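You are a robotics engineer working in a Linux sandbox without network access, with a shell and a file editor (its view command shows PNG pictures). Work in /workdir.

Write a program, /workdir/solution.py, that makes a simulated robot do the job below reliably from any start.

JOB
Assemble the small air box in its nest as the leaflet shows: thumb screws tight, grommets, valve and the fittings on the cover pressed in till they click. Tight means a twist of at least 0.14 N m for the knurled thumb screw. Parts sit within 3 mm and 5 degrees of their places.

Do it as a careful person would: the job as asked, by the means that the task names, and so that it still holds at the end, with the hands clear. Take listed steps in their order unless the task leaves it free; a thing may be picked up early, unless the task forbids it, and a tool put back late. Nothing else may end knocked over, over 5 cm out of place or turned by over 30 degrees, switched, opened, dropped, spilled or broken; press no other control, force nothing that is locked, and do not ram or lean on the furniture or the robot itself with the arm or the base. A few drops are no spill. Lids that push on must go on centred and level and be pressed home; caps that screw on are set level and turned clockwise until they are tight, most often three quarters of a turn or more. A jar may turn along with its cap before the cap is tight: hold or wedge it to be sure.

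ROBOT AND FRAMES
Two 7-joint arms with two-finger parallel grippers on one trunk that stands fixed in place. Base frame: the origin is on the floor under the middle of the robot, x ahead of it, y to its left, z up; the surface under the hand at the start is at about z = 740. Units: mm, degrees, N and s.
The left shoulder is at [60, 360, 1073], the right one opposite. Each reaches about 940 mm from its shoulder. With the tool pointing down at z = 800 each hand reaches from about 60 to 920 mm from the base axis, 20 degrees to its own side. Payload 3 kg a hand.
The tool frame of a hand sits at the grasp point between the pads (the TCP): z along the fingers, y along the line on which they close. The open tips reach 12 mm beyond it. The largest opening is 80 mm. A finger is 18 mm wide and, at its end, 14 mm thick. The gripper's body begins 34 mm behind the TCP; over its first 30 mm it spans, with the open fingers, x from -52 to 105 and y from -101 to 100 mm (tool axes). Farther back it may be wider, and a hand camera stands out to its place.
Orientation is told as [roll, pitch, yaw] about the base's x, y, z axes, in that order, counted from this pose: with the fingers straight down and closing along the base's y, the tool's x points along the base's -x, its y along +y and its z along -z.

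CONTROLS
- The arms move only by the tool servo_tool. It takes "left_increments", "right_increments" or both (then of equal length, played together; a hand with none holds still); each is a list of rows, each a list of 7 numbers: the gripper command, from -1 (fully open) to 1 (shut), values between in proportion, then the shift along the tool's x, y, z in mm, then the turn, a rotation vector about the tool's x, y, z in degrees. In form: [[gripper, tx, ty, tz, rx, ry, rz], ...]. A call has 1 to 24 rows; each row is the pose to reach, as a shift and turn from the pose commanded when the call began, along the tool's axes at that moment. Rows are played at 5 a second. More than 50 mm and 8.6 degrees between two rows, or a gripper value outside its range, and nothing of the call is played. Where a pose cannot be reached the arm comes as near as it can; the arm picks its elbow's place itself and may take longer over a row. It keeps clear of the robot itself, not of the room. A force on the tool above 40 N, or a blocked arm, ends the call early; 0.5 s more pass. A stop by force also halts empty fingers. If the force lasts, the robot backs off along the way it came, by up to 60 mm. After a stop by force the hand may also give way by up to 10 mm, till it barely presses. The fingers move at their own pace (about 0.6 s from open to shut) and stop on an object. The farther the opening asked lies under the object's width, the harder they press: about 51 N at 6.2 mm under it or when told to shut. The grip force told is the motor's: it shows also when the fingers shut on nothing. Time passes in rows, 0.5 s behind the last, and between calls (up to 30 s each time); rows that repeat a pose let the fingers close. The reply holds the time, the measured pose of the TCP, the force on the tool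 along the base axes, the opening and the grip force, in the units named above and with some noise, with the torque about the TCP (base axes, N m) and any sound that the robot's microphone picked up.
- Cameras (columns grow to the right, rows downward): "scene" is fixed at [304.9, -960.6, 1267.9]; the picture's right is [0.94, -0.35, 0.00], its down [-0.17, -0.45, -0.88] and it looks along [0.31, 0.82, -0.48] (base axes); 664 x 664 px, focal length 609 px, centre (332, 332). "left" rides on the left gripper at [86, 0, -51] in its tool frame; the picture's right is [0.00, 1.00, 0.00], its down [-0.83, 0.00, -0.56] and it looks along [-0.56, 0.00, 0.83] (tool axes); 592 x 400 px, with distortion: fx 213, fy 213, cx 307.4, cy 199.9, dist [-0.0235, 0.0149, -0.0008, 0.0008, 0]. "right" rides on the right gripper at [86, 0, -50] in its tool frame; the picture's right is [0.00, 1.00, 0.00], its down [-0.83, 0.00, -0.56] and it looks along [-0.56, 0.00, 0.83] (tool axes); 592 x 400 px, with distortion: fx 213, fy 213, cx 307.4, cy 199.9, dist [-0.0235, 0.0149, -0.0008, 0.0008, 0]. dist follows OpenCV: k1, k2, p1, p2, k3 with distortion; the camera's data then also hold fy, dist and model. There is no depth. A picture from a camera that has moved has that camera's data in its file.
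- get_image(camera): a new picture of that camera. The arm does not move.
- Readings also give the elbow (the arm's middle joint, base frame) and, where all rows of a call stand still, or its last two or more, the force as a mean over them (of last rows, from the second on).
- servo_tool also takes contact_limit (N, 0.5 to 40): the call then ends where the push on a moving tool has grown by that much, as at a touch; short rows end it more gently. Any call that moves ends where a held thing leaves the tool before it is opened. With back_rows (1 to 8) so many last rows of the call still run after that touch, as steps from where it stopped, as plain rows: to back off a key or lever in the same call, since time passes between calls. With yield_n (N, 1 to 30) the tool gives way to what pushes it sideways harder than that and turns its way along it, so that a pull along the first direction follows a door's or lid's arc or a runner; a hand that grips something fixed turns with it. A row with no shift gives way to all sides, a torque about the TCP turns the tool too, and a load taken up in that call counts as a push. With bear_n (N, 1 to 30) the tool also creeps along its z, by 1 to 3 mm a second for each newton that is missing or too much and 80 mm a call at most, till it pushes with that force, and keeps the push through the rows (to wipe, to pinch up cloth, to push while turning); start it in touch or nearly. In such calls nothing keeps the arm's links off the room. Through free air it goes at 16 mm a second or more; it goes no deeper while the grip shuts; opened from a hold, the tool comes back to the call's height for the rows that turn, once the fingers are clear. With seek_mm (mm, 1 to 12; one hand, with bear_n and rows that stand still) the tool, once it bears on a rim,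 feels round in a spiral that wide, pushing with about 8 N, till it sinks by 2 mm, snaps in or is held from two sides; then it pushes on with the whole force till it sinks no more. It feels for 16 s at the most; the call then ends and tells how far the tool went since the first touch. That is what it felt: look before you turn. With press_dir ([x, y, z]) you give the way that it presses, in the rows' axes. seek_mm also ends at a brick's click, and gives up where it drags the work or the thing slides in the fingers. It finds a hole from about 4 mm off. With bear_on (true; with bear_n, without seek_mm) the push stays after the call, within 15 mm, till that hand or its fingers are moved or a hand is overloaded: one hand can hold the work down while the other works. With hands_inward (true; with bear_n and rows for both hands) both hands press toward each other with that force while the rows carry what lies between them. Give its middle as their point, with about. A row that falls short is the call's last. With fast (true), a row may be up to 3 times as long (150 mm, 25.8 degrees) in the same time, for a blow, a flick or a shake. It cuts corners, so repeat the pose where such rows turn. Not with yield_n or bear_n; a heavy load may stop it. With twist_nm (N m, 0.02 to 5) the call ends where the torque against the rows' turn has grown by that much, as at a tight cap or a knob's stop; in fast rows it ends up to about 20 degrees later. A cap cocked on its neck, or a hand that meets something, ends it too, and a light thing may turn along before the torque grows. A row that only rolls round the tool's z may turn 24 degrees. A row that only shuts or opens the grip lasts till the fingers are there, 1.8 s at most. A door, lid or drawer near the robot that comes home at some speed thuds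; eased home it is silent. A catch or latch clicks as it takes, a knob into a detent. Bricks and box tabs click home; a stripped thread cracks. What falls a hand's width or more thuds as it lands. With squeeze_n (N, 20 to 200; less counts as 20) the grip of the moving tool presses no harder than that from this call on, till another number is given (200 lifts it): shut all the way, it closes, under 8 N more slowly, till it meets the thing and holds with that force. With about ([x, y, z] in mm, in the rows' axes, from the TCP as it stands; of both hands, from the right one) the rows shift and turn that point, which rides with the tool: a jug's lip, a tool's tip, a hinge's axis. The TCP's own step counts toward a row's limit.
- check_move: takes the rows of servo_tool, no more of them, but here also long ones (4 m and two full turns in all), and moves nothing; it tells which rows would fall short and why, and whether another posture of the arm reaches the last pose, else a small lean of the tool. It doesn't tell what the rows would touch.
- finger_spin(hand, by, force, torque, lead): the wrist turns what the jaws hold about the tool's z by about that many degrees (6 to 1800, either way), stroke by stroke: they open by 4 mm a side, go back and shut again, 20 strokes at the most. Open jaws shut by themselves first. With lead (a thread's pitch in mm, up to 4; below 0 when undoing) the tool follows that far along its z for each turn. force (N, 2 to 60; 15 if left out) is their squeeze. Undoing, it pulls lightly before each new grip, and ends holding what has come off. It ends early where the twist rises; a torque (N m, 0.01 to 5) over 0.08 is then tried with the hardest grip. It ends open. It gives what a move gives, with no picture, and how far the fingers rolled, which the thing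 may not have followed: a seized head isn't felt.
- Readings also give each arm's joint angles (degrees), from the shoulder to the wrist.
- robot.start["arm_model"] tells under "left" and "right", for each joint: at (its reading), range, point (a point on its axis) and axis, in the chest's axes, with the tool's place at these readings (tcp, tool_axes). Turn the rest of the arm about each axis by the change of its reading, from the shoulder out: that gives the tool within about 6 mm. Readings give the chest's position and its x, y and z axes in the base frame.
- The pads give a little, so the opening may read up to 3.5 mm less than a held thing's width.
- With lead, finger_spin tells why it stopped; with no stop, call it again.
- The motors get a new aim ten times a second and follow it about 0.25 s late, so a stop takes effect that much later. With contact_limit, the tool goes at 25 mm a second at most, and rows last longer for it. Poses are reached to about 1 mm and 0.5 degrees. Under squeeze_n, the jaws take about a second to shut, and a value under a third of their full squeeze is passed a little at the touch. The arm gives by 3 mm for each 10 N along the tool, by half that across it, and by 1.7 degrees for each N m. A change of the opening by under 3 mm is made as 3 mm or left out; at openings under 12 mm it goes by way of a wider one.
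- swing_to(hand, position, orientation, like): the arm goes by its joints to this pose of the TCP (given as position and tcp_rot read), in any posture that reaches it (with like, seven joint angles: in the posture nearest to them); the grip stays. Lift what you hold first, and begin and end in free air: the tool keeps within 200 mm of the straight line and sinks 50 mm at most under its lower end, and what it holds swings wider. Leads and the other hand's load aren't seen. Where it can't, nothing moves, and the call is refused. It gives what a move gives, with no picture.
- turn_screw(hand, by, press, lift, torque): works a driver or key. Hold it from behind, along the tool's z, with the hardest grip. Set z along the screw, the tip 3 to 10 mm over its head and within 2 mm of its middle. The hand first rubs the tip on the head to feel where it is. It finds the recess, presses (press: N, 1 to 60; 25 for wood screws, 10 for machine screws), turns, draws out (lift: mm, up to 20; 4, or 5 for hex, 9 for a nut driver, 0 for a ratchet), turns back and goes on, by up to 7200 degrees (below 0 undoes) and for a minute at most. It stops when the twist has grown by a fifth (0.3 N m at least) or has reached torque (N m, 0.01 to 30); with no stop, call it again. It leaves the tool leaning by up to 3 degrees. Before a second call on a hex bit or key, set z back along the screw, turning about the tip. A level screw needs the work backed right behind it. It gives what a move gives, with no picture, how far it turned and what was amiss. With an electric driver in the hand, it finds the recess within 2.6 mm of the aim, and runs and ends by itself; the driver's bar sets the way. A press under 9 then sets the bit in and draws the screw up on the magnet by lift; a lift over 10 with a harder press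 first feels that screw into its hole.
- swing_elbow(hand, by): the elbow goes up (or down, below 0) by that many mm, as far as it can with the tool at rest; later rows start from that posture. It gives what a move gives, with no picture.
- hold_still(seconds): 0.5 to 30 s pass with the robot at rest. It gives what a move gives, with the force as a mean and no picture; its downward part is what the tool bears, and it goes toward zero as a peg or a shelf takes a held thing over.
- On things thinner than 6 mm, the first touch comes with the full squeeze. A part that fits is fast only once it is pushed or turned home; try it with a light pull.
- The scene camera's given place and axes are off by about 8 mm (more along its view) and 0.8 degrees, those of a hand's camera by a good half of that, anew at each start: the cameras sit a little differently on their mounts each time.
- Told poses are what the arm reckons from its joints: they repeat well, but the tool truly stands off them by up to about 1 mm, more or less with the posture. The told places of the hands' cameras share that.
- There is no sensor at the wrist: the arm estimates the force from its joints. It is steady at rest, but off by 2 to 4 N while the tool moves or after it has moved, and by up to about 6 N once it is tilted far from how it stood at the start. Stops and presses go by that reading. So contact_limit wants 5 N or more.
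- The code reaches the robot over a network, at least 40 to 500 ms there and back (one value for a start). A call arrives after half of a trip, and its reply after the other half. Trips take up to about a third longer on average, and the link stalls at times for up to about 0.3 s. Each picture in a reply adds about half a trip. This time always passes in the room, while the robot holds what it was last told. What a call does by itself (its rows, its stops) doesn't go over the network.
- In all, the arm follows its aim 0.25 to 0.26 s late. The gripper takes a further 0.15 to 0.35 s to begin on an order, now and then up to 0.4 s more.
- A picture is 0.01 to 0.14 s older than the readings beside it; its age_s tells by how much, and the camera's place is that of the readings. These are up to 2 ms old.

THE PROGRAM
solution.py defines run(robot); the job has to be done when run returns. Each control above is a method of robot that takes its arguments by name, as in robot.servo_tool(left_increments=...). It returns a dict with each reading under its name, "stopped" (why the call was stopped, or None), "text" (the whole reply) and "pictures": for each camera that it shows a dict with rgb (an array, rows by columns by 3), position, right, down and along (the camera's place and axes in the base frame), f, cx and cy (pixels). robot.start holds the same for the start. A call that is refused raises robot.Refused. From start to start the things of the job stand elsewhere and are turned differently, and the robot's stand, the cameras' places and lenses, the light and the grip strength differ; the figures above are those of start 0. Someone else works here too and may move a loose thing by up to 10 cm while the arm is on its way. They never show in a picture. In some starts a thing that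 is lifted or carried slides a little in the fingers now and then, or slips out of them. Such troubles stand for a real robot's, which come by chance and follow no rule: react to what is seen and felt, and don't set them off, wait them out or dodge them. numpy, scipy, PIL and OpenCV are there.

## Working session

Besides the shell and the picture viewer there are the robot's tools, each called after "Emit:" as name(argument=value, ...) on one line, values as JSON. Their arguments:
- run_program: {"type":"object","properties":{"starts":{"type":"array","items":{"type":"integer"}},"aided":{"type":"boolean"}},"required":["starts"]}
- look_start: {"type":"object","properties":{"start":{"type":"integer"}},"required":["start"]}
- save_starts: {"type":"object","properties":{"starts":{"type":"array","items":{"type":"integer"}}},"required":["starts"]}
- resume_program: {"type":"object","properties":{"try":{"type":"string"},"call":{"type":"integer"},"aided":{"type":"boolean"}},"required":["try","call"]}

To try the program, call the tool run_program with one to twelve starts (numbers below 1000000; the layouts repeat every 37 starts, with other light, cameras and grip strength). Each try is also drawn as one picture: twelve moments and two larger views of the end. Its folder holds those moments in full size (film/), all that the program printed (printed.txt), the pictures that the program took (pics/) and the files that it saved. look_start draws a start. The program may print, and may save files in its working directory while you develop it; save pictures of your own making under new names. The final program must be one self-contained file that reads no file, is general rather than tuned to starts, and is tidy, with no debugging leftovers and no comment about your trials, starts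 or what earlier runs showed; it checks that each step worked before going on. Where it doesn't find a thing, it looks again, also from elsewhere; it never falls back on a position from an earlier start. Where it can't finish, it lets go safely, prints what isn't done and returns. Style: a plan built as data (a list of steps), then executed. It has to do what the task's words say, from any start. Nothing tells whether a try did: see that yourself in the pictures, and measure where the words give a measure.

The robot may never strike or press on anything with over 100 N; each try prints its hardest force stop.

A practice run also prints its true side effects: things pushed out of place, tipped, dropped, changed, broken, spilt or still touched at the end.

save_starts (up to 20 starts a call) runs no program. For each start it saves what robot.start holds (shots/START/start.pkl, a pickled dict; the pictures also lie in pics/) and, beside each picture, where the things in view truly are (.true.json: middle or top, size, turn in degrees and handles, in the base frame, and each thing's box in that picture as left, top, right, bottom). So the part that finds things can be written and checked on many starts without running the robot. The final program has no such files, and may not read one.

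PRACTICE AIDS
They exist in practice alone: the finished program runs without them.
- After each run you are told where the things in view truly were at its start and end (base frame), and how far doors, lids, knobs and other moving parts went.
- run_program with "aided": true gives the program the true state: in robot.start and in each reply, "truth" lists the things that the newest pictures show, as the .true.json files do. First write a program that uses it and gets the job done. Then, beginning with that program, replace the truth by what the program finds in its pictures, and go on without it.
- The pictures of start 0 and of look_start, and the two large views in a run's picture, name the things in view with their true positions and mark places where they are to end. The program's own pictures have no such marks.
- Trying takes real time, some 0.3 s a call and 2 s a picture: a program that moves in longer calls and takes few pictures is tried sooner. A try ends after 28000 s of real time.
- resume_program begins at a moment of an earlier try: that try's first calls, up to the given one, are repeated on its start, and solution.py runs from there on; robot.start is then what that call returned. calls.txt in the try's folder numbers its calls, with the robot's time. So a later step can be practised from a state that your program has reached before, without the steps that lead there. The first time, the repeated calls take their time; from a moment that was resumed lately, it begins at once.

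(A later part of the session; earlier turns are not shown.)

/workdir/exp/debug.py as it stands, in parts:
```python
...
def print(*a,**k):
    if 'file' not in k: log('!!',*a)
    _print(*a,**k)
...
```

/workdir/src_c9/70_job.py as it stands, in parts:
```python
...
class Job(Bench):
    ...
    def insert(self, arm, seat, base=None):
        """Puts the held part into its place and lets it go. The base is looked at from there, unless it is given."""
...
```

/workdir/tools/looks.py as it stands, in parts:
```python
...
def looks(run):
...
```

View /workdir/runs/032_start77/film.png

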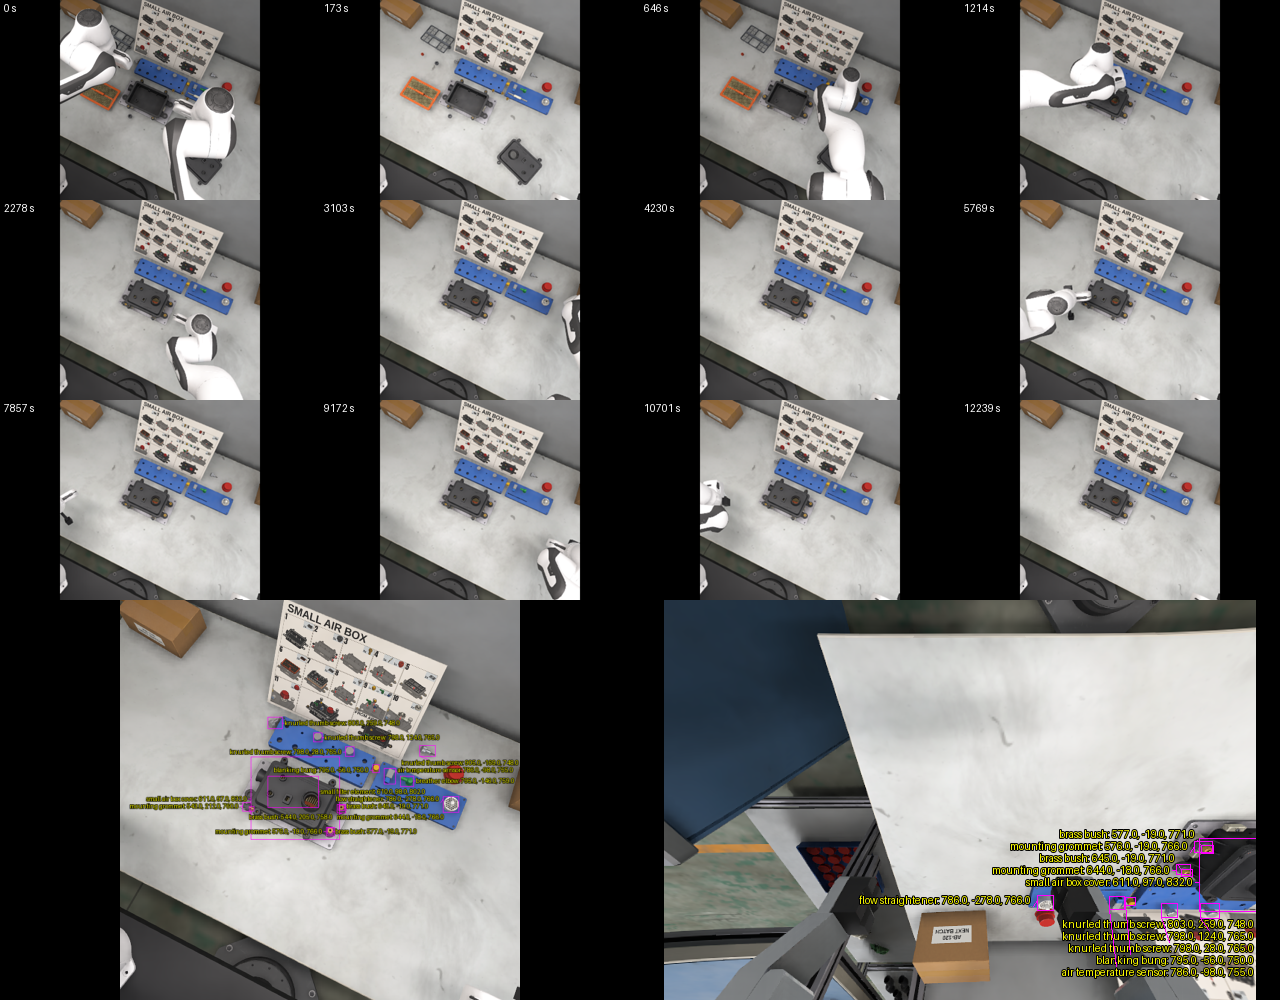

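```bash
cd /workdir && python3 -c "
import cv2,numpy as np
ims=[cv2.imread(f'runs/032_start{s}/film.png')[600:,100:540] for s in (81,105,110,74,79,90)]
ims=[cv2.resize(i[40:320,60:400],None,fx=1.9,fy=1.9,interpolation=cv2.INTER_CUBIC) for i in ims]
cv2.imwrite('v/b.png',np.vstack([np.hstack(ims[:3]),np.hstack(ims[3:])]))"
```

```text
(no output)
```

View /workdir/v/b.png

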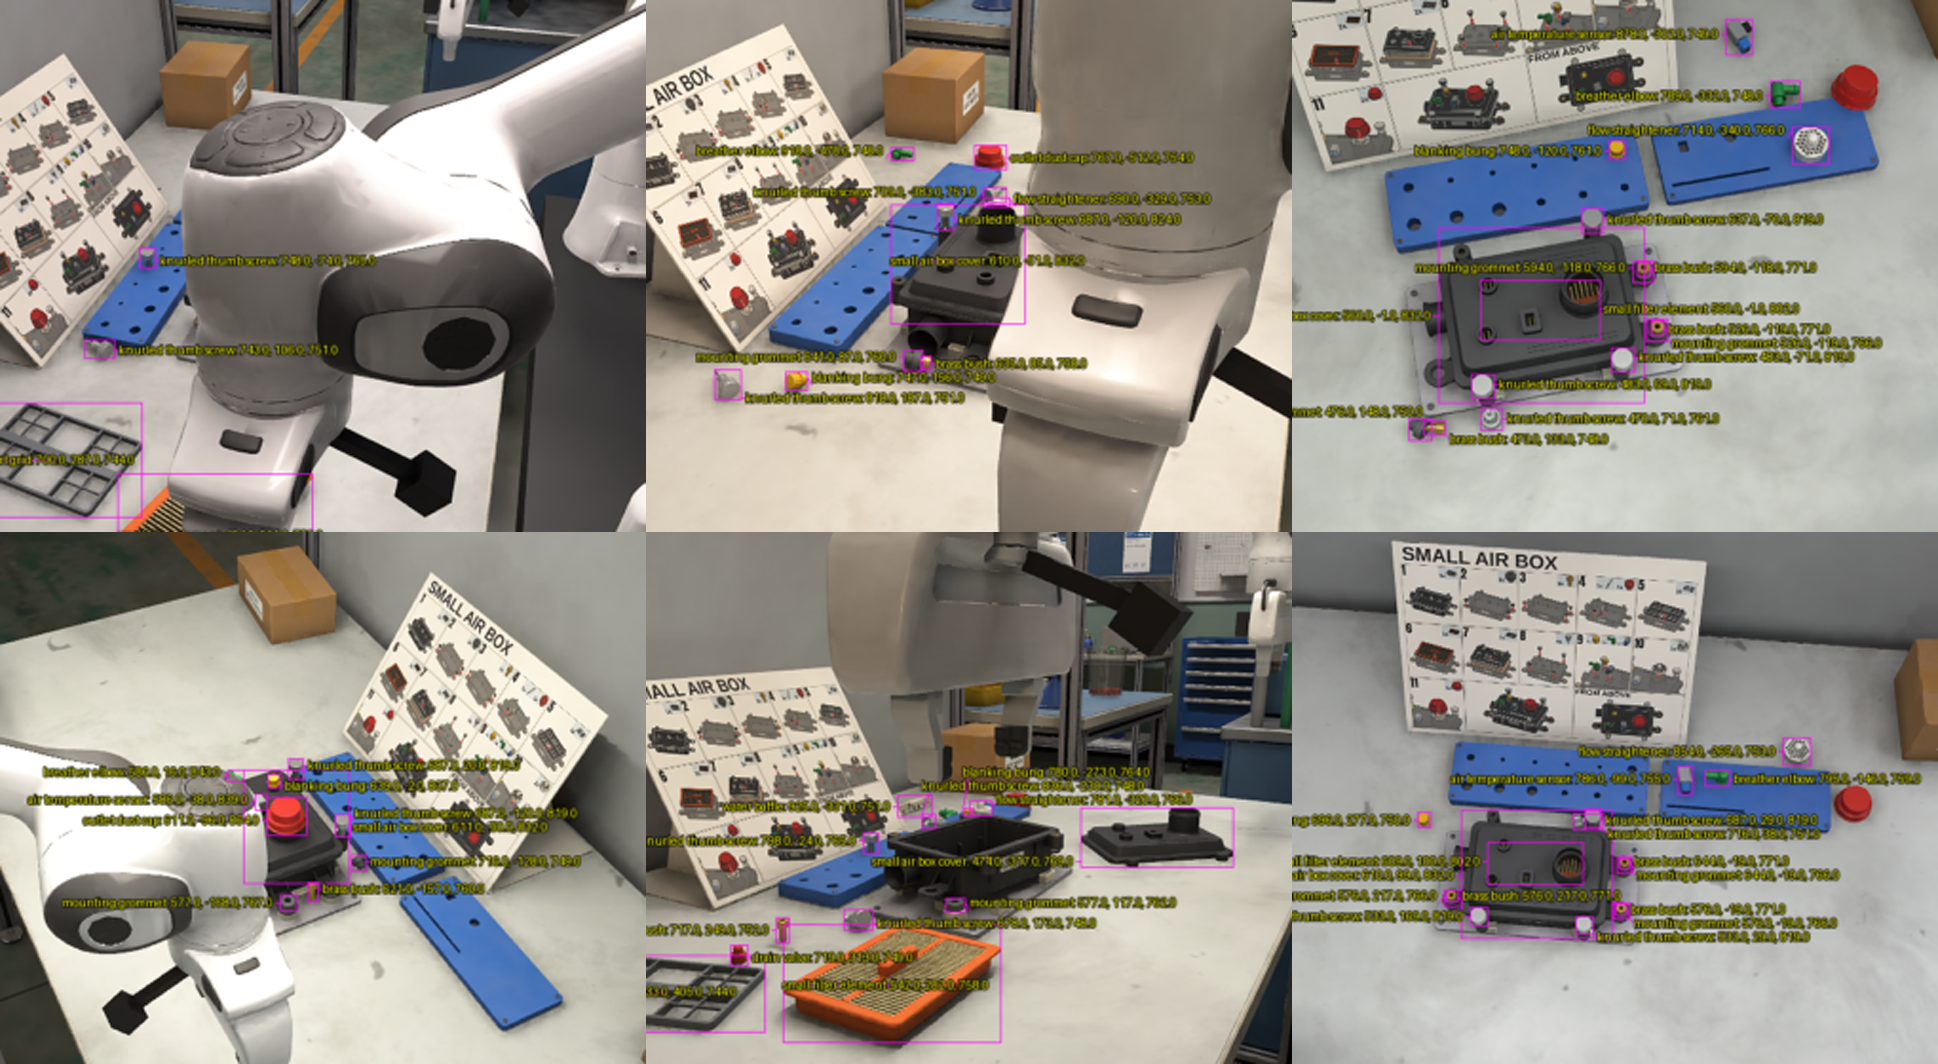

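```bash
cd /workdir && for s in 77 105 110 83; do grep -B7 -A6 "can't be fitted" runs/032_start$s/log.txt | grep -v swing | cut -c1-150 | sed "s/^/$s /"; done | head -90; sed -n '/STEP 25/,$p' runs/032_start90/log.txt | grep -v swing | cut -c1-150 | tail -48 | head -30
```

```text
77 [451 823s]     sighted housing [0.4 0.  0.2] -0.1 s0.55 n1
77 [460 841s]     feel 0.1 z756.3 xy[0.  0.2] 
77 [461 843s]     grip True w2.2/2.5 gf40.5
77 [463 844s]     load [ 2.6 -0.2 -2.7] [0.2 8.9 0.6] s0.64 w2.2 gf39.5
77 [463 844s]   insert
77 [463 844s] !! fit_part: the grid can't be fitted with this grasp
77 [465 846s]     load [0.  0.  0.1] [-0.  -0.1  0. ] s0.76 w2.2 gf39.9
77 [465 846s]   set_down
77 [470 860s]     feel 0.2 z763.6 xy[ 0.1 -0.1] 
77 [472 863s]   released at [  29.7 -239.2    7.7] tilt 8.8
77 [473 864s] STEP 16 fit_part grid try 2 cpu 49
105 [583 1142s]   measured valve[392.   62.6 749. ] t0 s0.61 local [-112.7 -217.9    9. ] moved 1.6 8 (was s0.61)
105 [583 1142s]   way L w16/30 d7y135-d7y135 t0 (0.6/1.9)
105 [589 1154s]     feel -0.3 z761.5 xy[-0.7 -0.2] 
105 [590 1156s]     grip True w14.6/15.5 gf15.9
105 [592 1157s]     load [-0.1 -0.1  0.3] [ 0.   7.7 -0. ] s0.38 w14.6 gf15.7
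105 [592 1157s]   insert
105 [592 1157s] !! fit_part: the valve can't be fitted with this grasp
105 [594 1159s]     load [-1.3  0.1 -0.1] [  0.1 -13.   -0. ] s0.50 w14.6 gf15.4
105 [594 1159s]   set_down
105 [598 1174s]     feel 1.9 z762.1 xy[ 0.6 -0.6] touch
105 [600 1177s]   released at [  10.1 -239.4   -0.1] tilt 0.2
105 [601 1178s] STEP 14 fit_part valve try 3 cpu 87
105 --
105 [718 1404s]   way L w10/24 d7y-124-d7y-90 t0 (0.5/0.5)
105 [721 1410s]     sighted housing [ 0.1 -0.4  0.2] -0.1 s0.66 n1
105 [725 1419s]     feel -0.6 z778.5 xy[-0.1 -0.2] 
105 [726 1421s]     grip True w11.4/10.5 gf40.5
105 [728 1422s]     load [-0.  -0.1 -0.7] [-0.8 -0.2 -0. ] s0.66 w11.4 gf40.8
105 [728 1422s]   insert
105 [728 1422s] !! fit_part: the filter can't be fitted with this grasp
105 [730 1424s]     load [-0.   0.8 -0.1] [ 1.  -0.1 -0. ] s0.62 w11.4 gf40.5
105 [730 1424s]   set_down
105 [733 1433s]     feel 2.7 z778.6 xy[ 0.4 -0.2] 
105 [735 1437s]   released at [-290.   -78.9    0.7] tilt 0.1
105 [736 1438s] STEP 17 fit_part filter try 2 cpu 96
105 [742 1447s]   measured filter[530.8 240.6 758.2] t0 s0.63 local [-290.4  -78.7   18.2] moved 0.7 0 (was s0.62)
110 [465 754s]   measured valve[663.1 185.9 749. ] t0 s0.71 local [-185.9  103.5    9. ] moved 0.8 0 (was s0.57)
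110 [465 754s]   way L w16/30 u7y-75-u8y-45 t0 (0.6/1.9)
110 [473 768s]     feel 0.7 z762.5 xy[0.5 0.5] 
110 [474 770s]     grip True w14.6/15.5 gf12.0
110 [476 771s]     load [-0.3 -0.1 -0.8] [ 0.1 -4.   0. ] s0.47 w14.6 gf12.2
110 [476 771s]   insert
110 [476 771s] !! fit_part: the valve can't be fitted with this grasp
110 [478 773s]     load [-0.1 -0.1 -0. ] [ 0.2 -0.9  0. ] s0.44 w14.6 gf12.4
110 [478 773s]   set_down
110 [481 782s]     feel 2.8 z760.6 xy[0.1 0.2] touch
110 [483 784s]   released at [  29.9 -240.     0.8] tilt 0.1
110 [484 785s] STEP 14 fit_part valve try 2 cpu 58
83 [1454 2961s]   measured elbow[541.6 241.7 748.5] t90 s0.55 local [-291.8  -18.2    8.5] moved 2.3 0 (was s0.48)
83 [1454 2961s]   way L w34/42 d31r6y-86-u60y0 t0 (2.1/4.9)
83 [1463 2978s]     feel -0.2 z759.3 xy[-0.1 -0.2] 
83 [1464 2979s]     grip True w32.8/33.7 gf37.9
83 [1466 2981s]     load [0.2 0.5 0.4] [ 0.  -0.5 -0. ] s0.59 w32.8 gf38.2
83 [1466 2981s]   insert
83 [1466 2981s] !! fit_part: the elbow can't be fitted with this grasp
83 [1468 2982s]     load [ 0.1 -0.5  0.4] [ 0.8  1.8 -0.5] s0.48 w32.8 gf38.0
83 [1468 2982s]   set_down
83 [1472 2995s]     feel 1.9 z761.3 xy[-0.1  0.4] touch
83 [1474 2997s]   released at [  32.3 -240.6    9.2] tilt 90.0
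83 [1475 2998s] STEP 33 fit_part elbow try 2 cpu 162
83 [1483 3010s]   measured elbow[ 317.4 -100.9  748.5] t90 s0.54 local [  51.  -242.4    8.5] moved 2.7 0 (was s0.48)
83 [1483 3010s]   way L w34/42 d31r6y124-u60y0 t0 (2.1/4.9)
83 [1491 3026s]     feel 0.0 z759.6 xy[-0.2 -0.2] 
83 [1492 3027s]     grip True w32.8/33.7 gf38.5
83 [1494 3029s]     load [ 0.3 -0.1  0.5] [0.5 0.4 0.1] s0.57 w32.4 gf38.1
83 [1494 3029s]   insert
83 [1494 3029s] !! fit_part: the elbow can't be fitted with this grasp
83 [1496 3030s]     load [-0.2  0.1  0.1] [0.  0.9 0.2] s0.55 w32.4 gf38.3
83 [1496 3030s]   set_down
83 [1500 3043s]     feel 2.2 z761.6 xy[0.3 0.7] touch
83 [1502 3045s]   released at [-275.5  -28.1    9.4] tilt 89.8
83 [1503 3047s] STEP 33 fit_part elbow try 3 cpu 165
83 [1512 3061s]   measured elbow[542.1 239.7 748.5] t90 s0.50 local [-289.8  -17.7    8.5] moved 2.5 1 (was s0.55)
[1319 2617s]   measured sensor[785.8 -98.7 755.7] t0 s0.50 local [198.9 176.   15.7] moved 0.4 0 (was s0.56)
[1319 2617s]   stock(8 views): | missing ['screw']
[1319 2617s]   look over [ 720. 1020. -570. -270.]
[1340 2652s]   measured cap[ 774.8 -350.1  753.1] t0 s0.69 local [450.3 164.8  13.1] moved 0.3 0 (was s0.72)
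[1340 2652s]   stock(8 views): | missing ['screw']
[1340 2652s]   look over [ 720. 1020.  -50.  250.]
[1361 2683s]   stock(8 views): screw[717.4 195.9 747.9] t75 s0.48 | missing []
[1371 2706s]   measured screw[717.  196.  747.9] t75 s0.53 local [-95.8 107.4   7.9] moved 0.4 1 (was s0.48)
[1371 2706s]   way L* w12/22 u19r8y-10-u18r8y37 t75 (4.3/5.0)
[1377 2728s]     feel 0.3 z771.1 xy[-0.6  0. ] 
[1378 2730s]     grip True w9.8/12.2 gf35.5
[1380 2731s]     load [ 0.1 -0.2  0.7] [ 1.9  3.  -1.7] s0.35 w9.8 gf36.3
[1380 2731s]   set_down
[1383 2740s]     feel 1.7 z770.7 xy[0.2 0.2] 
[1385 2742s]   released at [271.9 -50.5   1.9] tilt 74.8
[1394 2757s]   measured screw[ 569.3 -186.3  747.9] t75 s0.53 local [286.4 -40.5   7.9] moved 3.6 11 (was s0.35)
[1394 2757s]   way R w21/35 d30y131-u45y165 t0 (0.4/1.0)
[1403 2778s]     feel 0.3 z757.3 xy[ 0.  -0.1] 
[1404 2780s]     grip True w20.7/21.3 gf38.7
[1406 2782s]     load [-0.4 -0.1 -0.4] [-0.3 -3.1 -0.2] s0.63 w20.7 gf38.6
[1406 2782s]   insert
[1410 2793s]     load [-5.4 -0.   2.7] [-0.  -0.8 -0. ] s0.73 w20.7 gf38.6
[1410 2793s]     sighted cover [-0.3 -0.4 -0.4] -0.2 s0.48 n1
[1412 2794s]     load [-0.   0.1 -0.5] [ 0.1 -1.4 -0. ] s0.77 w20.7 gf38.4
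[1412 2794s]     sighted cover [-0.3 -0.3 -0.4] -0.3 s0.49 n1
[1414 2799s]     feel 2.5 z854.7 xy[-0.2  0.9] 
[1416 2801s]   released at [-70.4  77.   67.8] tilt 0.3
[1417 2802s] STEP 26 run_down screw try 1 cpu 154
[1417 2802s] !! run_down: no way for the right hand
[1418 2804s] STEP 26 run_down screw try 2 cpu 154
```

```bash
cd /workdir && sed -n '/STEP 21/,/STEP 23/p' runs/032_start110/log.txt | grep -v swing | cut -c1-150 | head -70;  sed -n '/STEP 13/,/STEP 14/p' runs/032_start90/log.txt | grep -v swing | cut -c1-150 | head -50
```

```text
[768 1392s] STEP 21 fit_part screw try 1 cpu 71
[781 1414s]   measured screw[ 751.2 -167.9  760.6] t75 s0.49 local [167.8 191.8  20.6] moved 0.3 2 (was s0.56)
[781 1414s]   way R w21/35 d22y40-u52y105 t0 (0.4/1.3)
[786 1424s]     feel -0.3 z769.6 xy[-0.1  0.1] 
[787 1426s]     grip True w20.6/21.3 gf32.1
[789 1427s]     load [-0.1  0.7 -0.1] [ 0.5 -0.4  0.2] s0.51 w20.6 gf32.4
[789 1427s]   insert
[792 1434s]     load [-1.8 -0.3 -4.3] [  0.  -13.5  -0.2] s0.63 w20.6 gf32.0
[792 1434s]     sighted cover [-0.6 -0.9  0.8] -0.6 s0.60 n1
[796 1438s]     load [-0.  -0.3  0.2] [ 0.3  0.2 -0.5] s0.54 w20.6 gf32.0
[796 1438s]     sighted cover [-0.5 -0.9  0.8] -0.5 s0.58 n1
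[801 1445s]     feel 0.2 z846.3 xy[-0.1 -0.9] 
[802 1445s]      heard thud
[803 1448s]   released at [-68.9 -76.7  66.7] tilt 0.2
[804 1449s] STEP 22 run_down screw try 1 cpu 73
[807 1454s]     sighted cover [-0.6 -0.7 -0. ] -0.3 s0.44 n1
[811 1460s]     feel -0.2 z846.0 xy[ 0.1 -0.4] 
[812 1462s]     grip False w0.0/21.3 gf25.8
[813 1463s] !! run_down: a screw does not stand in its hole
[814 1464s] STEP 21 fit_part screw try 2 cpu 73
[822 1480s]   measured screw[484.9  85.  809. ] t48 s0.20 local [-84.9 -74.6  69. ] moved 21.3 48 (was s0.54)
[822 1480s]   REFUTED screw[482.8  70.3 824.2] t0 s0.54
[835 1506s]   measured screw[ 754.1 -172.2  775.1] t126 s0.10 local [172.2 194.7  35.1] moved 15.7 144 (was s0.55)
[835 1506s]   REFUTED screw[ 751.  -167.7  760.4] t75 s0.55
[850 1535s]   measured screw[742.6 180.1 747.9] t75 s0.42 local [-180.2  183.     7.9] moved 0.7 0 (was s0.51)
[863 1555s]   measured screw[742.5 179.9 747.9] t75 s0.41 local [-180.   182.9    7.9] moved 0.7 0 (was s0.51)
[863 1555s]   way L w21/35 u0y7-d75y-90 t0 (0.1/1.8)
[868 1567s]     feel -0.1 z759.6 xy[-0.4  0. ] 
[869 1569s]     grip True w20.4/21.3 gf31.8
[871 1570s]     load [-0.1  0.  -0.3] [ 0.1 -0.3 -0.5] s0.44 w20.4 gf32.3
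[871 1570s]   insert
[874 1578s]     load [-0.5  0.  -0. ] [ 0.1  1.6 -0.2] s0.51 w20.4 gf31.9
[874 1578s]     sighted cover [-1.   1.4 -0.4] -0.5 s0.51 n1
[878 1581s]     load [ 0.2 -0.   0.3] [ 0.1 -0.4 -0.2] s0.47 w20.4 gf31.9
[878 1581s]     sighted cover [-1.2  1.2 -0.6] -0.7 s0.54 n1
[885 1591s]     feel 6.9 z851.2 xy[ 0.7 -0.3] touch
[889 1596s]     feel 0.2 z844.5 xy[ 0.6 -1.1] touch
[891 1599s]   released at [-72.2 -76.5  65.3] tilt 0.1
[891 1599s] STEP 22 run_down screw try 2 cpu 77
[896 1607s]     sighted cover [ 0.2 -0.2  0.3] -0.5 s0.64 n1
[900 1613s]     feel 0.1 z846.6 xy[0.5 0.1] 
[901 1614s]     grip True w20.4/21.3 gf31.8
[903 1675s]     spin 950.0 z845.1
[904 1735s]     spin 900.0 z843.7
[905 1735s]      stopped: the twist at the wrist rose to the torque asked for
[905 1759s]     spin 111.0 z843.3
[907 1760s] STEP 23 fit_part screw try 1 cpu 77
[435 688s] STEP 13 fit_part baffle try 1 cpu 43
[435 688s]   look over [500. 800. -50. 250.]
[454 717s]   stock(8 views): baffle[691.8 112.2 753.3] t0 s0.34 | missing []
[464 739s]   measured baffle[692.5 116.  755.1] t0 s0.28 local [-15.9  82.9  15.1] moved 4.3 0 (was s0.34)
[472 750s]   measured baffle[692.6 116.3 755.2] t0 s0.28 local [-16.1  82.9  15.2] moved 4.6 0 (was s0.34)
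[472 750s]   REFUTED baffle[691.8 112.2 753.3] t0 s0.34
[472 750s]   look over [280. 580. -50. 250.]
[495 788s]   stock(8 views): baffle[535.3  70.  752.1] t0 s0.36 | missing []
[506 803s]   measured baffle[534.3  81.2 753.4] t4 s0.37 local [ 18.8 -75.4  13.4] moved 11.4 4 (was s0.36)
[514 814s]   measured baffle[535.7  66.6 752.2] t0 s0.28 local [ 33.4 -74.   12.2] moved 3.4 0 (was s0.36)
[514 814s]   REFUTED baffle[535.3  70.  752.1] t0 s0.36
[514 814s]   look over [ 720. 1020.  -50.  250.]
[534 841s]   stock(8 views): baffle[823.6  51.8 770.3] t0 s0.31 | missing []
[540 853s]   measured baffle[824.2  48.4 770.3] t0 s0.31 local [ 51.9 214.6  30.3] moved 3.5 0 (was s0.31)
[549 865s]   measured baffle[825.8  69.7 769.3] t7 s0.37 local [ 30.6 216.1  29.3] moved 18.0 7 (was s0.31)
[549 865s]   REFUTED baffle[823.6  51.8 770.3] t0 s0.31
[549 865s]   look over [ 500.  800. -310.  -10.]
[569 896s]   measured cover[ 525.9 -154.2  769. ] t0 s0.66 local [254.2 -83.9  29. ] moved 0.3 0 (was s0.67)
[569 896s]   measured screw[735.4 -57.5 750.6] t90 s0.53 local [157.7 125.7  10.6] moved 0.9 0 (was s0.53)
[569 896s]   measured screw[788.6 -61.1 755.9] t56 s0.53 local [161.3 178.9  15.9] moved 0.7 6 (was s0.52)
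[569 896s]   measured sensor[785.9 -98.8 755.4] t0 s0.49 local [199.  176.1  15.4] moved 0.3 0 (was s0.56)
[569 896s]   stock(8 views): | missing ['baffle']
[569 896s]   look over [500. 800. 210. 510.]
[591 932s]   measured filter[604.5 411.2 758.7] t0 s0.65 local [-311.1   -4.9   18.7] moved 0.3 0 (was s0.56)
[591 932s]   measured valve[697.4 444.6 747.7] t90 s0.65 local [-344.5   88.     7.7] moved 0.7 0 (was s0.59)
[591 932s]   measured bung[695.2 276.7 750.5] t0 s0.68 local [-176.5   85.7   10.5] moved 0.2 0 (was s0.65)
[591 932s]   stock(8 views): baffle[671.7 386.3 751.6] t7 s0.34 | missing []
[598 944s]   measured baffle[670.9 384.8 750.3] t7 s0.26 local [-284.6   61.5   10.3] moved 2.2 3 (was s0.34)
[598 944s]   REFUTED baffle[671.7 386.3 751.6] t7 s0.34
[598 944s]   look over [ 280.  580. -310.  -10.]
[616 975s]   measured cover[ 525.9 -154.   769. ] t0 s0.65 local [254.  -83.9  29. ] moved 0.2 0 (was s0.67)
[616 975s]   stock(8 views): | missing ['baffle']
[616 975s]   look over [280. 580. 210. 510.]
[635 1006s]   stock(8 views): | missing ['baffle']
[635 1006s]   look over [ 720. 1020. -310.  -10.]
[657 1042s]   measured elbow[ 795.  -145.6  759.7] t0 s0.61 local [245.8 185.2  19.7] moved 0.2 0 (was s0.59)
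[657 1042s]   measured straightener[ 854.  -264.9  753. ] t0 s0.60 local [365.2 244.1  13. ] moved 0.3 0 (was s0.58)
[657 1042s]   measured screw[735.4 -57.7 750.6] t90 s0.56 local [157.8 125.7  10.6] moved 0.9 0 (was s0.53)
[657 1042s]   measured screw[788.4 -60.7 756.5] t58 s0.58 local [160.9 178.6  16.5] moved 1.3 8 (was s0.52)
[657 1042s]   measured screw[ 923.1 -168.   757.5] t106 s0.24 local [268.3 313.2  17.5] moved 1.0 2 (was s0.32)
[657 1042s]   measured sensor[785.8 -98.8 755.3] t0 s0.51 local [199.  176.   15.3] moved 0.3 0 (was s0.56)
[657 1042s]   stock(8 views): baffle[ 925.3 -171.2  751. ] t0 s0.60 | missing ['screw']
[665 1059s]   measured baffle[ 924.9 -171.2  751. ] t0 s0.48 local [271.6 315.   11. ] moved 0.4 0 (was s0.60)
[665 1059s]   way R* w76/80 u46y-141-u46y176 t0 (5.6/6.7)
[674 1080s]     feel 0.6 z768.0 xy[ 0.1 -0.2] 
[675 1082s]     grip True w75.3/76.1 gf26.7
[677 1084s]     load [-0.1 -0.6  0.1] [-1.1 -0.2 -1.5] s0.60 w75.3 gf27.1
[677 1084s]   set_down
[681 1099s]     feel 2.0 z768.7 xy[-0.2  1. ] 
[683 1102s]   released at [   9.2 -240.     0.3] tilt 0.9
```

```bash
cd /workdir && export OMP_NUM_THREADS=1 OPENBLAS_NUM_THREADS=1 && sed -n '/STEP 3 /,/STEP 6/p' runs/032_start79/log.txt | grep -v swing | cut -c1-150 | head -60; sed -n '/STEP 7 fit_part bush try 2/,$p' runs/032_start77/log.txt | grep -v swing | cut -c1-150 | head -20; cat > /tmp/a.py <<'E'
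import sys; sys.path.insert(0,'tools')
from looks import *
L=looks('032_start79')
x=[l for l in L if 160<l['call']<270]
print([(l['call'],l['who'],np.round(l['tool'][:3,3])) for l in x])
ims=[cv2.imread(l['png']) for l in x if 230<l['call']<262][:8]
ims=[np.clip((i/255.)**0.6*255,0,255).astype('u1') for i in ims]
cv2.imwrite('v/b.png',np.vstack([np.hstack(ims[k:k+3]) for k in (0,3)]))
E
python3 /tmp/a.py
```

```text
[137 228s] STEP 3 fit_part grommet try 1 cpu 28
[146 247s]   measured grommet[749.5 382.  749. ] t0 s0.56 local [-381.1  140.6    9. ] moved 0.0 0 (was s0.65)
[146 247s]   way L w22/36 d0y-60-u0y-90 t0 (0.2/0.2)
[154 263s]     feel -0.3 z761.3 xy[-0.   0.3] 
[155 265s]     grip True w16.0/21.6 gf6.6
[157 266s]     load [-0.1  1.   0.2] [0.2 1.6 0. ] s0.43 w16.0 gf6.8
[157 266s]   insert
[161 271s]      stopped: stopped in row 10 (left hand): the held thing left the tool; the commanded pose is now the measured one
[161 273s] !! fit_part: the left arm stopped: stopped in row 10 (left hand): the held thing left the tool; the commanded pose is now the measured one
[164 276s] STEP 3 fit_part grommet try 2 cpu 30
[176 298s]   measured grommet[ 804.8 -157.2  750.7] t10 s0.58 local [158.2 194.6  10.7] moved 2.3 10 (was s0.55)
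[176 298s]   way R* w22/37 u41y120-u32r7y-74 t0 (5.5/5.9)
[184 324s]     feel 1.8 z771.9 xy[0.8 0.1] 
[185 324s]      stopped: stopped in row 1 (right hand): the held thing left the tool; the commanded pose is now the measured one
[185 326s]     grip True w16.0/21.6 gf4.8
[187 327s]     load [ 0.1 -1.   0.6] [-0.3  2.8 -0.2] s0.40 w16.0 gf4.8
[187 327s]   set_down
[191 338s]     feel 2.3 z769.6 xy[-0.2  0.4] touch
[193 341s]   released at [  49.2 -240.3    0.3] tilt 0.3
[202 356s]   measured grommet[368.4 -47.8 749. ] t0 s0.57 local [  47.9 -241.5    9. ] moved 1.8 0 (was s0.40)
[202 356s]   way L w22/36 d0y45-u0y-90 t0 (0.1/0.1)
[210 376s]     feel 0.5 z760.1 xy[ 0.2 -0.5] 
[211 377s]     grip True w16.4/21.6 gf6.7
[213 379s]     load [-0.   0.8 -0.1] [ 0.3  1.8 -0. ] s0.37 w16.4 gf7.1
[213 379s]   insert
[216 386s]     load [0.  0.7 0.4] [ 0.1  0.1 -0. ] s0.37 w16.4 gf6.3
[216 386s]     sighted housing [ 0.1 -0.5  0.5] 0.4 s0.58 n1
[223 397s]     feel -0.3 z779.6 xy[0.4 0.2] 
[225 399s]   released at [118.6 -32.8  18.7] tilt 0.2
[226 400s] STEP 4 press grommet try 1 cpu 44
[230 408s]     feel 5.6 z788.6 xy[ 0.5 -0.1] touch
[231 408s]      heard snap
[231 410s]     bear(30, 8) d[-0.1  0.  -1.3] z787.3 F[-13.1  10.9  30. ]
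[233 412s] STEP 5 fit_part grommet try 1 cpu 45
[233 412s]   look over [ 464.  764. -155.  145.]
[259 451s]   stock(8 views): grommet[685.8   0.1 759.2] t88 s0.31 | missing []
[265 465s]   measured grommet[684.    7.9 769.5] t106 s0.27 local [-7.2 74.2 29.5] moved 13.0 166 (was s0.31)
[273 478s]   measured grommet[680.4  -6.4 758.8] t110 s0.36 local [ 7.1 70.6 18.8] moved 8.4 162 (was s0.31)
[273 478s]   REFUTED grommet[685.8   0.1 759.2] t88 s0.31
[273 478s]   look over [ 500.  800. -149.  151.]
[292 503s]   stock(8 views): grommet[584.8 114.1 770.4] t95 s0.34 | missing []
[301 525s]   measured grommet[579.6 118.8 772.6] t150 s0.24 local [-118.3  -30.    32.6] moved 7.4 68 (was s0.34)
[301 525s]   REFUTED grommet[584.8 114.1 770.4] t95 s0.34
[301 525s]   look over [ 280.  580. -149.  151.]
[323 562s]   stock(8 views): | missing ['grommet']
[323 562s]   look over [ 720. 1020. -149.  151.]
[341 589s]   measured screw[798.6 -23.4 764.9] t0 s0.59 local [ 24.4 188.7  24.9] moved 0.8 0 (was s0.59)
[341 589s]   stock(8 views): | missing ['grommet']
[341 589s]   look over [ 500.  800. -409. -109.]
[358 615s]   measured bung[ 780.5 -272.4  762.8] t0 s0.55 local [273.4 170.1  22.8] moved 0.4 0 (was s0.71)
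[358 615s]   measured bush[ 676.8 -160.1  752.5] t0 s0.68 local [160.8  66.7  12.5] moved 0.4 0 (was s0.62)
[358 615s]   measured bush[ 592.2 -157.5  752.5] t0 s0.52 local [158.1 -17.9  12.5] moved 0.0 0 (was s0.54)
[358 615s]   measured straightener[ 781.7 -319.4  765.3] t0 s0.51 local [320.3 171.2  25.3] moved 0.5 0 (was s0.67)
[358 615s]   measured screw[ 656.2 -210.5  747.9] t75 s0.44 local [211.2  46.    7.9] moved 0.6 1 (was s0.49)
[358 615s]   measured sensor[ 786.4 -197.7  755.7] t0 s0.48 local [198.7 176.2  15.7] moved 0.8 0 (was s0.50)
[358 615s]   stock(8 views): grommet[ 641.2 -118.6  756.6] t0 s0.33 | missing []
[366 634s]   measured grommet[ 645.5 -120.5  758. ] t13 s0.38 local [121.2  35.4  18. ] moved 4.9 13 (was s0.33)
[382 657s]   measured grommet[ 644.  -118.3  756.7] t180 s0.42 local [119.   34.   16.7] moved 2.8 180 (was s0.33)
[382 657s]   way R w22/36 u45y-90-d29y120 t90 (3.1/4.8) > R w22/36 u45y120-d45y75 t0 (0.8/1.9)
[391 685s]     feel 0.2 z763.5 xy[0.2 0.6] 
[754 1358s] STEP 7 fit_part bush try 2 cpu 58
[765 1380s]   measured bush[575.4 222.2 770.4] t23 s0.00 local [-122.5  -34.7   30.4] moved 4.6 23 (was s0.58)
[765 1380s]   REFUTED bush[576.1 217.6 771. ] t0 s0.58
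[765 1380s]   look over [426. 726.  68. 368.]
[786 1413s]   stock(8 views): | missing ['bush']
[786 1413s]   look over [500. 800. -50. 250.]
[809 1448s]   stock(8 views): bush[549.6 195.  755.1] t116 s0.31 | missing []
[821 1470s]   measured bush[545.6 199.3 755.6] t76 s0.08 local [-99.7 -64.5  15.6] moved 5.9 104 (was s0.31)
[821 1470s]   REFUTED bush[549.6 195.  755.1] t116 s0.31
[821 1470s]   look over [500. 800. 210. 510.]
[840 1499s]   stock(8 views): | missing ['bush']
[840 1499s]   look over [280. 580. -50. 250.]
[866 1544s]   stock(8 views): | missing ['bush']
[866 1544s]   look over [280. 580. 210. 510.]
[889 1584s]   stock(8 views): | missing ['bush']
[889 1584s]   look over [ 720. 1020.  -50.  250.]
[912 1622s]   measured screw[798.5 123.5 764.8] t0 s0.61 local [-23.9 188.4  24.8] moved 0.2 0 (was s0.61)
[912 1622s]   measured screw[798.5  27.5 764.8] t0 s0.62 local [ 72.1 188.4  24.8] moved 0.4 0 (was s0.59)
[912 1622s]   stock(8 views): | missing ['bush']
[912 1622s]   look over [ 720. 1020.  210.  510.]
[(163, 'recover', array([613.,  -4., 870.])), (170, 'look_round', array([ 814., -160.,  832.])), (172, 'look_round', array([ 814., -150.,  833.])), (176, 'look_round', array([ 775., -138.,  826.])), (180, 'take', array([ 806., -157.,  805.])), (187, 'take', array([ 806., -157.,  806.])), (196, 'look_round', array([403., -49., 824.])), (198, 'look_round', array([365., -40., 831.])), (202, 'look_round', array([359., -54., 831.])), (207, 'take', array([367., -47., 794.])), (213, 'take', array([368., -48., 795.])), (216, 'insert', array([ 576., -117.,  800.])), (237, 'look_round', array([529., -91., 878.])), (241, 'look_round', array([532.,  -8., 885.])), (243, 'look_round', array([615.,  70., 880.])), (245, 'look_round', array([610., -24., 921.])), (249, 'look_round',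 array([ 610., -122.,  893.])), (253, 'look_round', array([ 717., -108.,  878.])), (256, 'look_round', array([600.,  73., 880.])), (259, 'look_round', array([651.,  -9., 877.])), (261, 'look_round', array([654.,  16., 832.])), (263, 'look_round', array([683.,  11., 838.])), (265, 'look_round', array([654., -17., 831.])), (267, 'look_round', array([661.,  -6., 852.])), (269, 'look_round', array([685.,  10., 856.]))]
```

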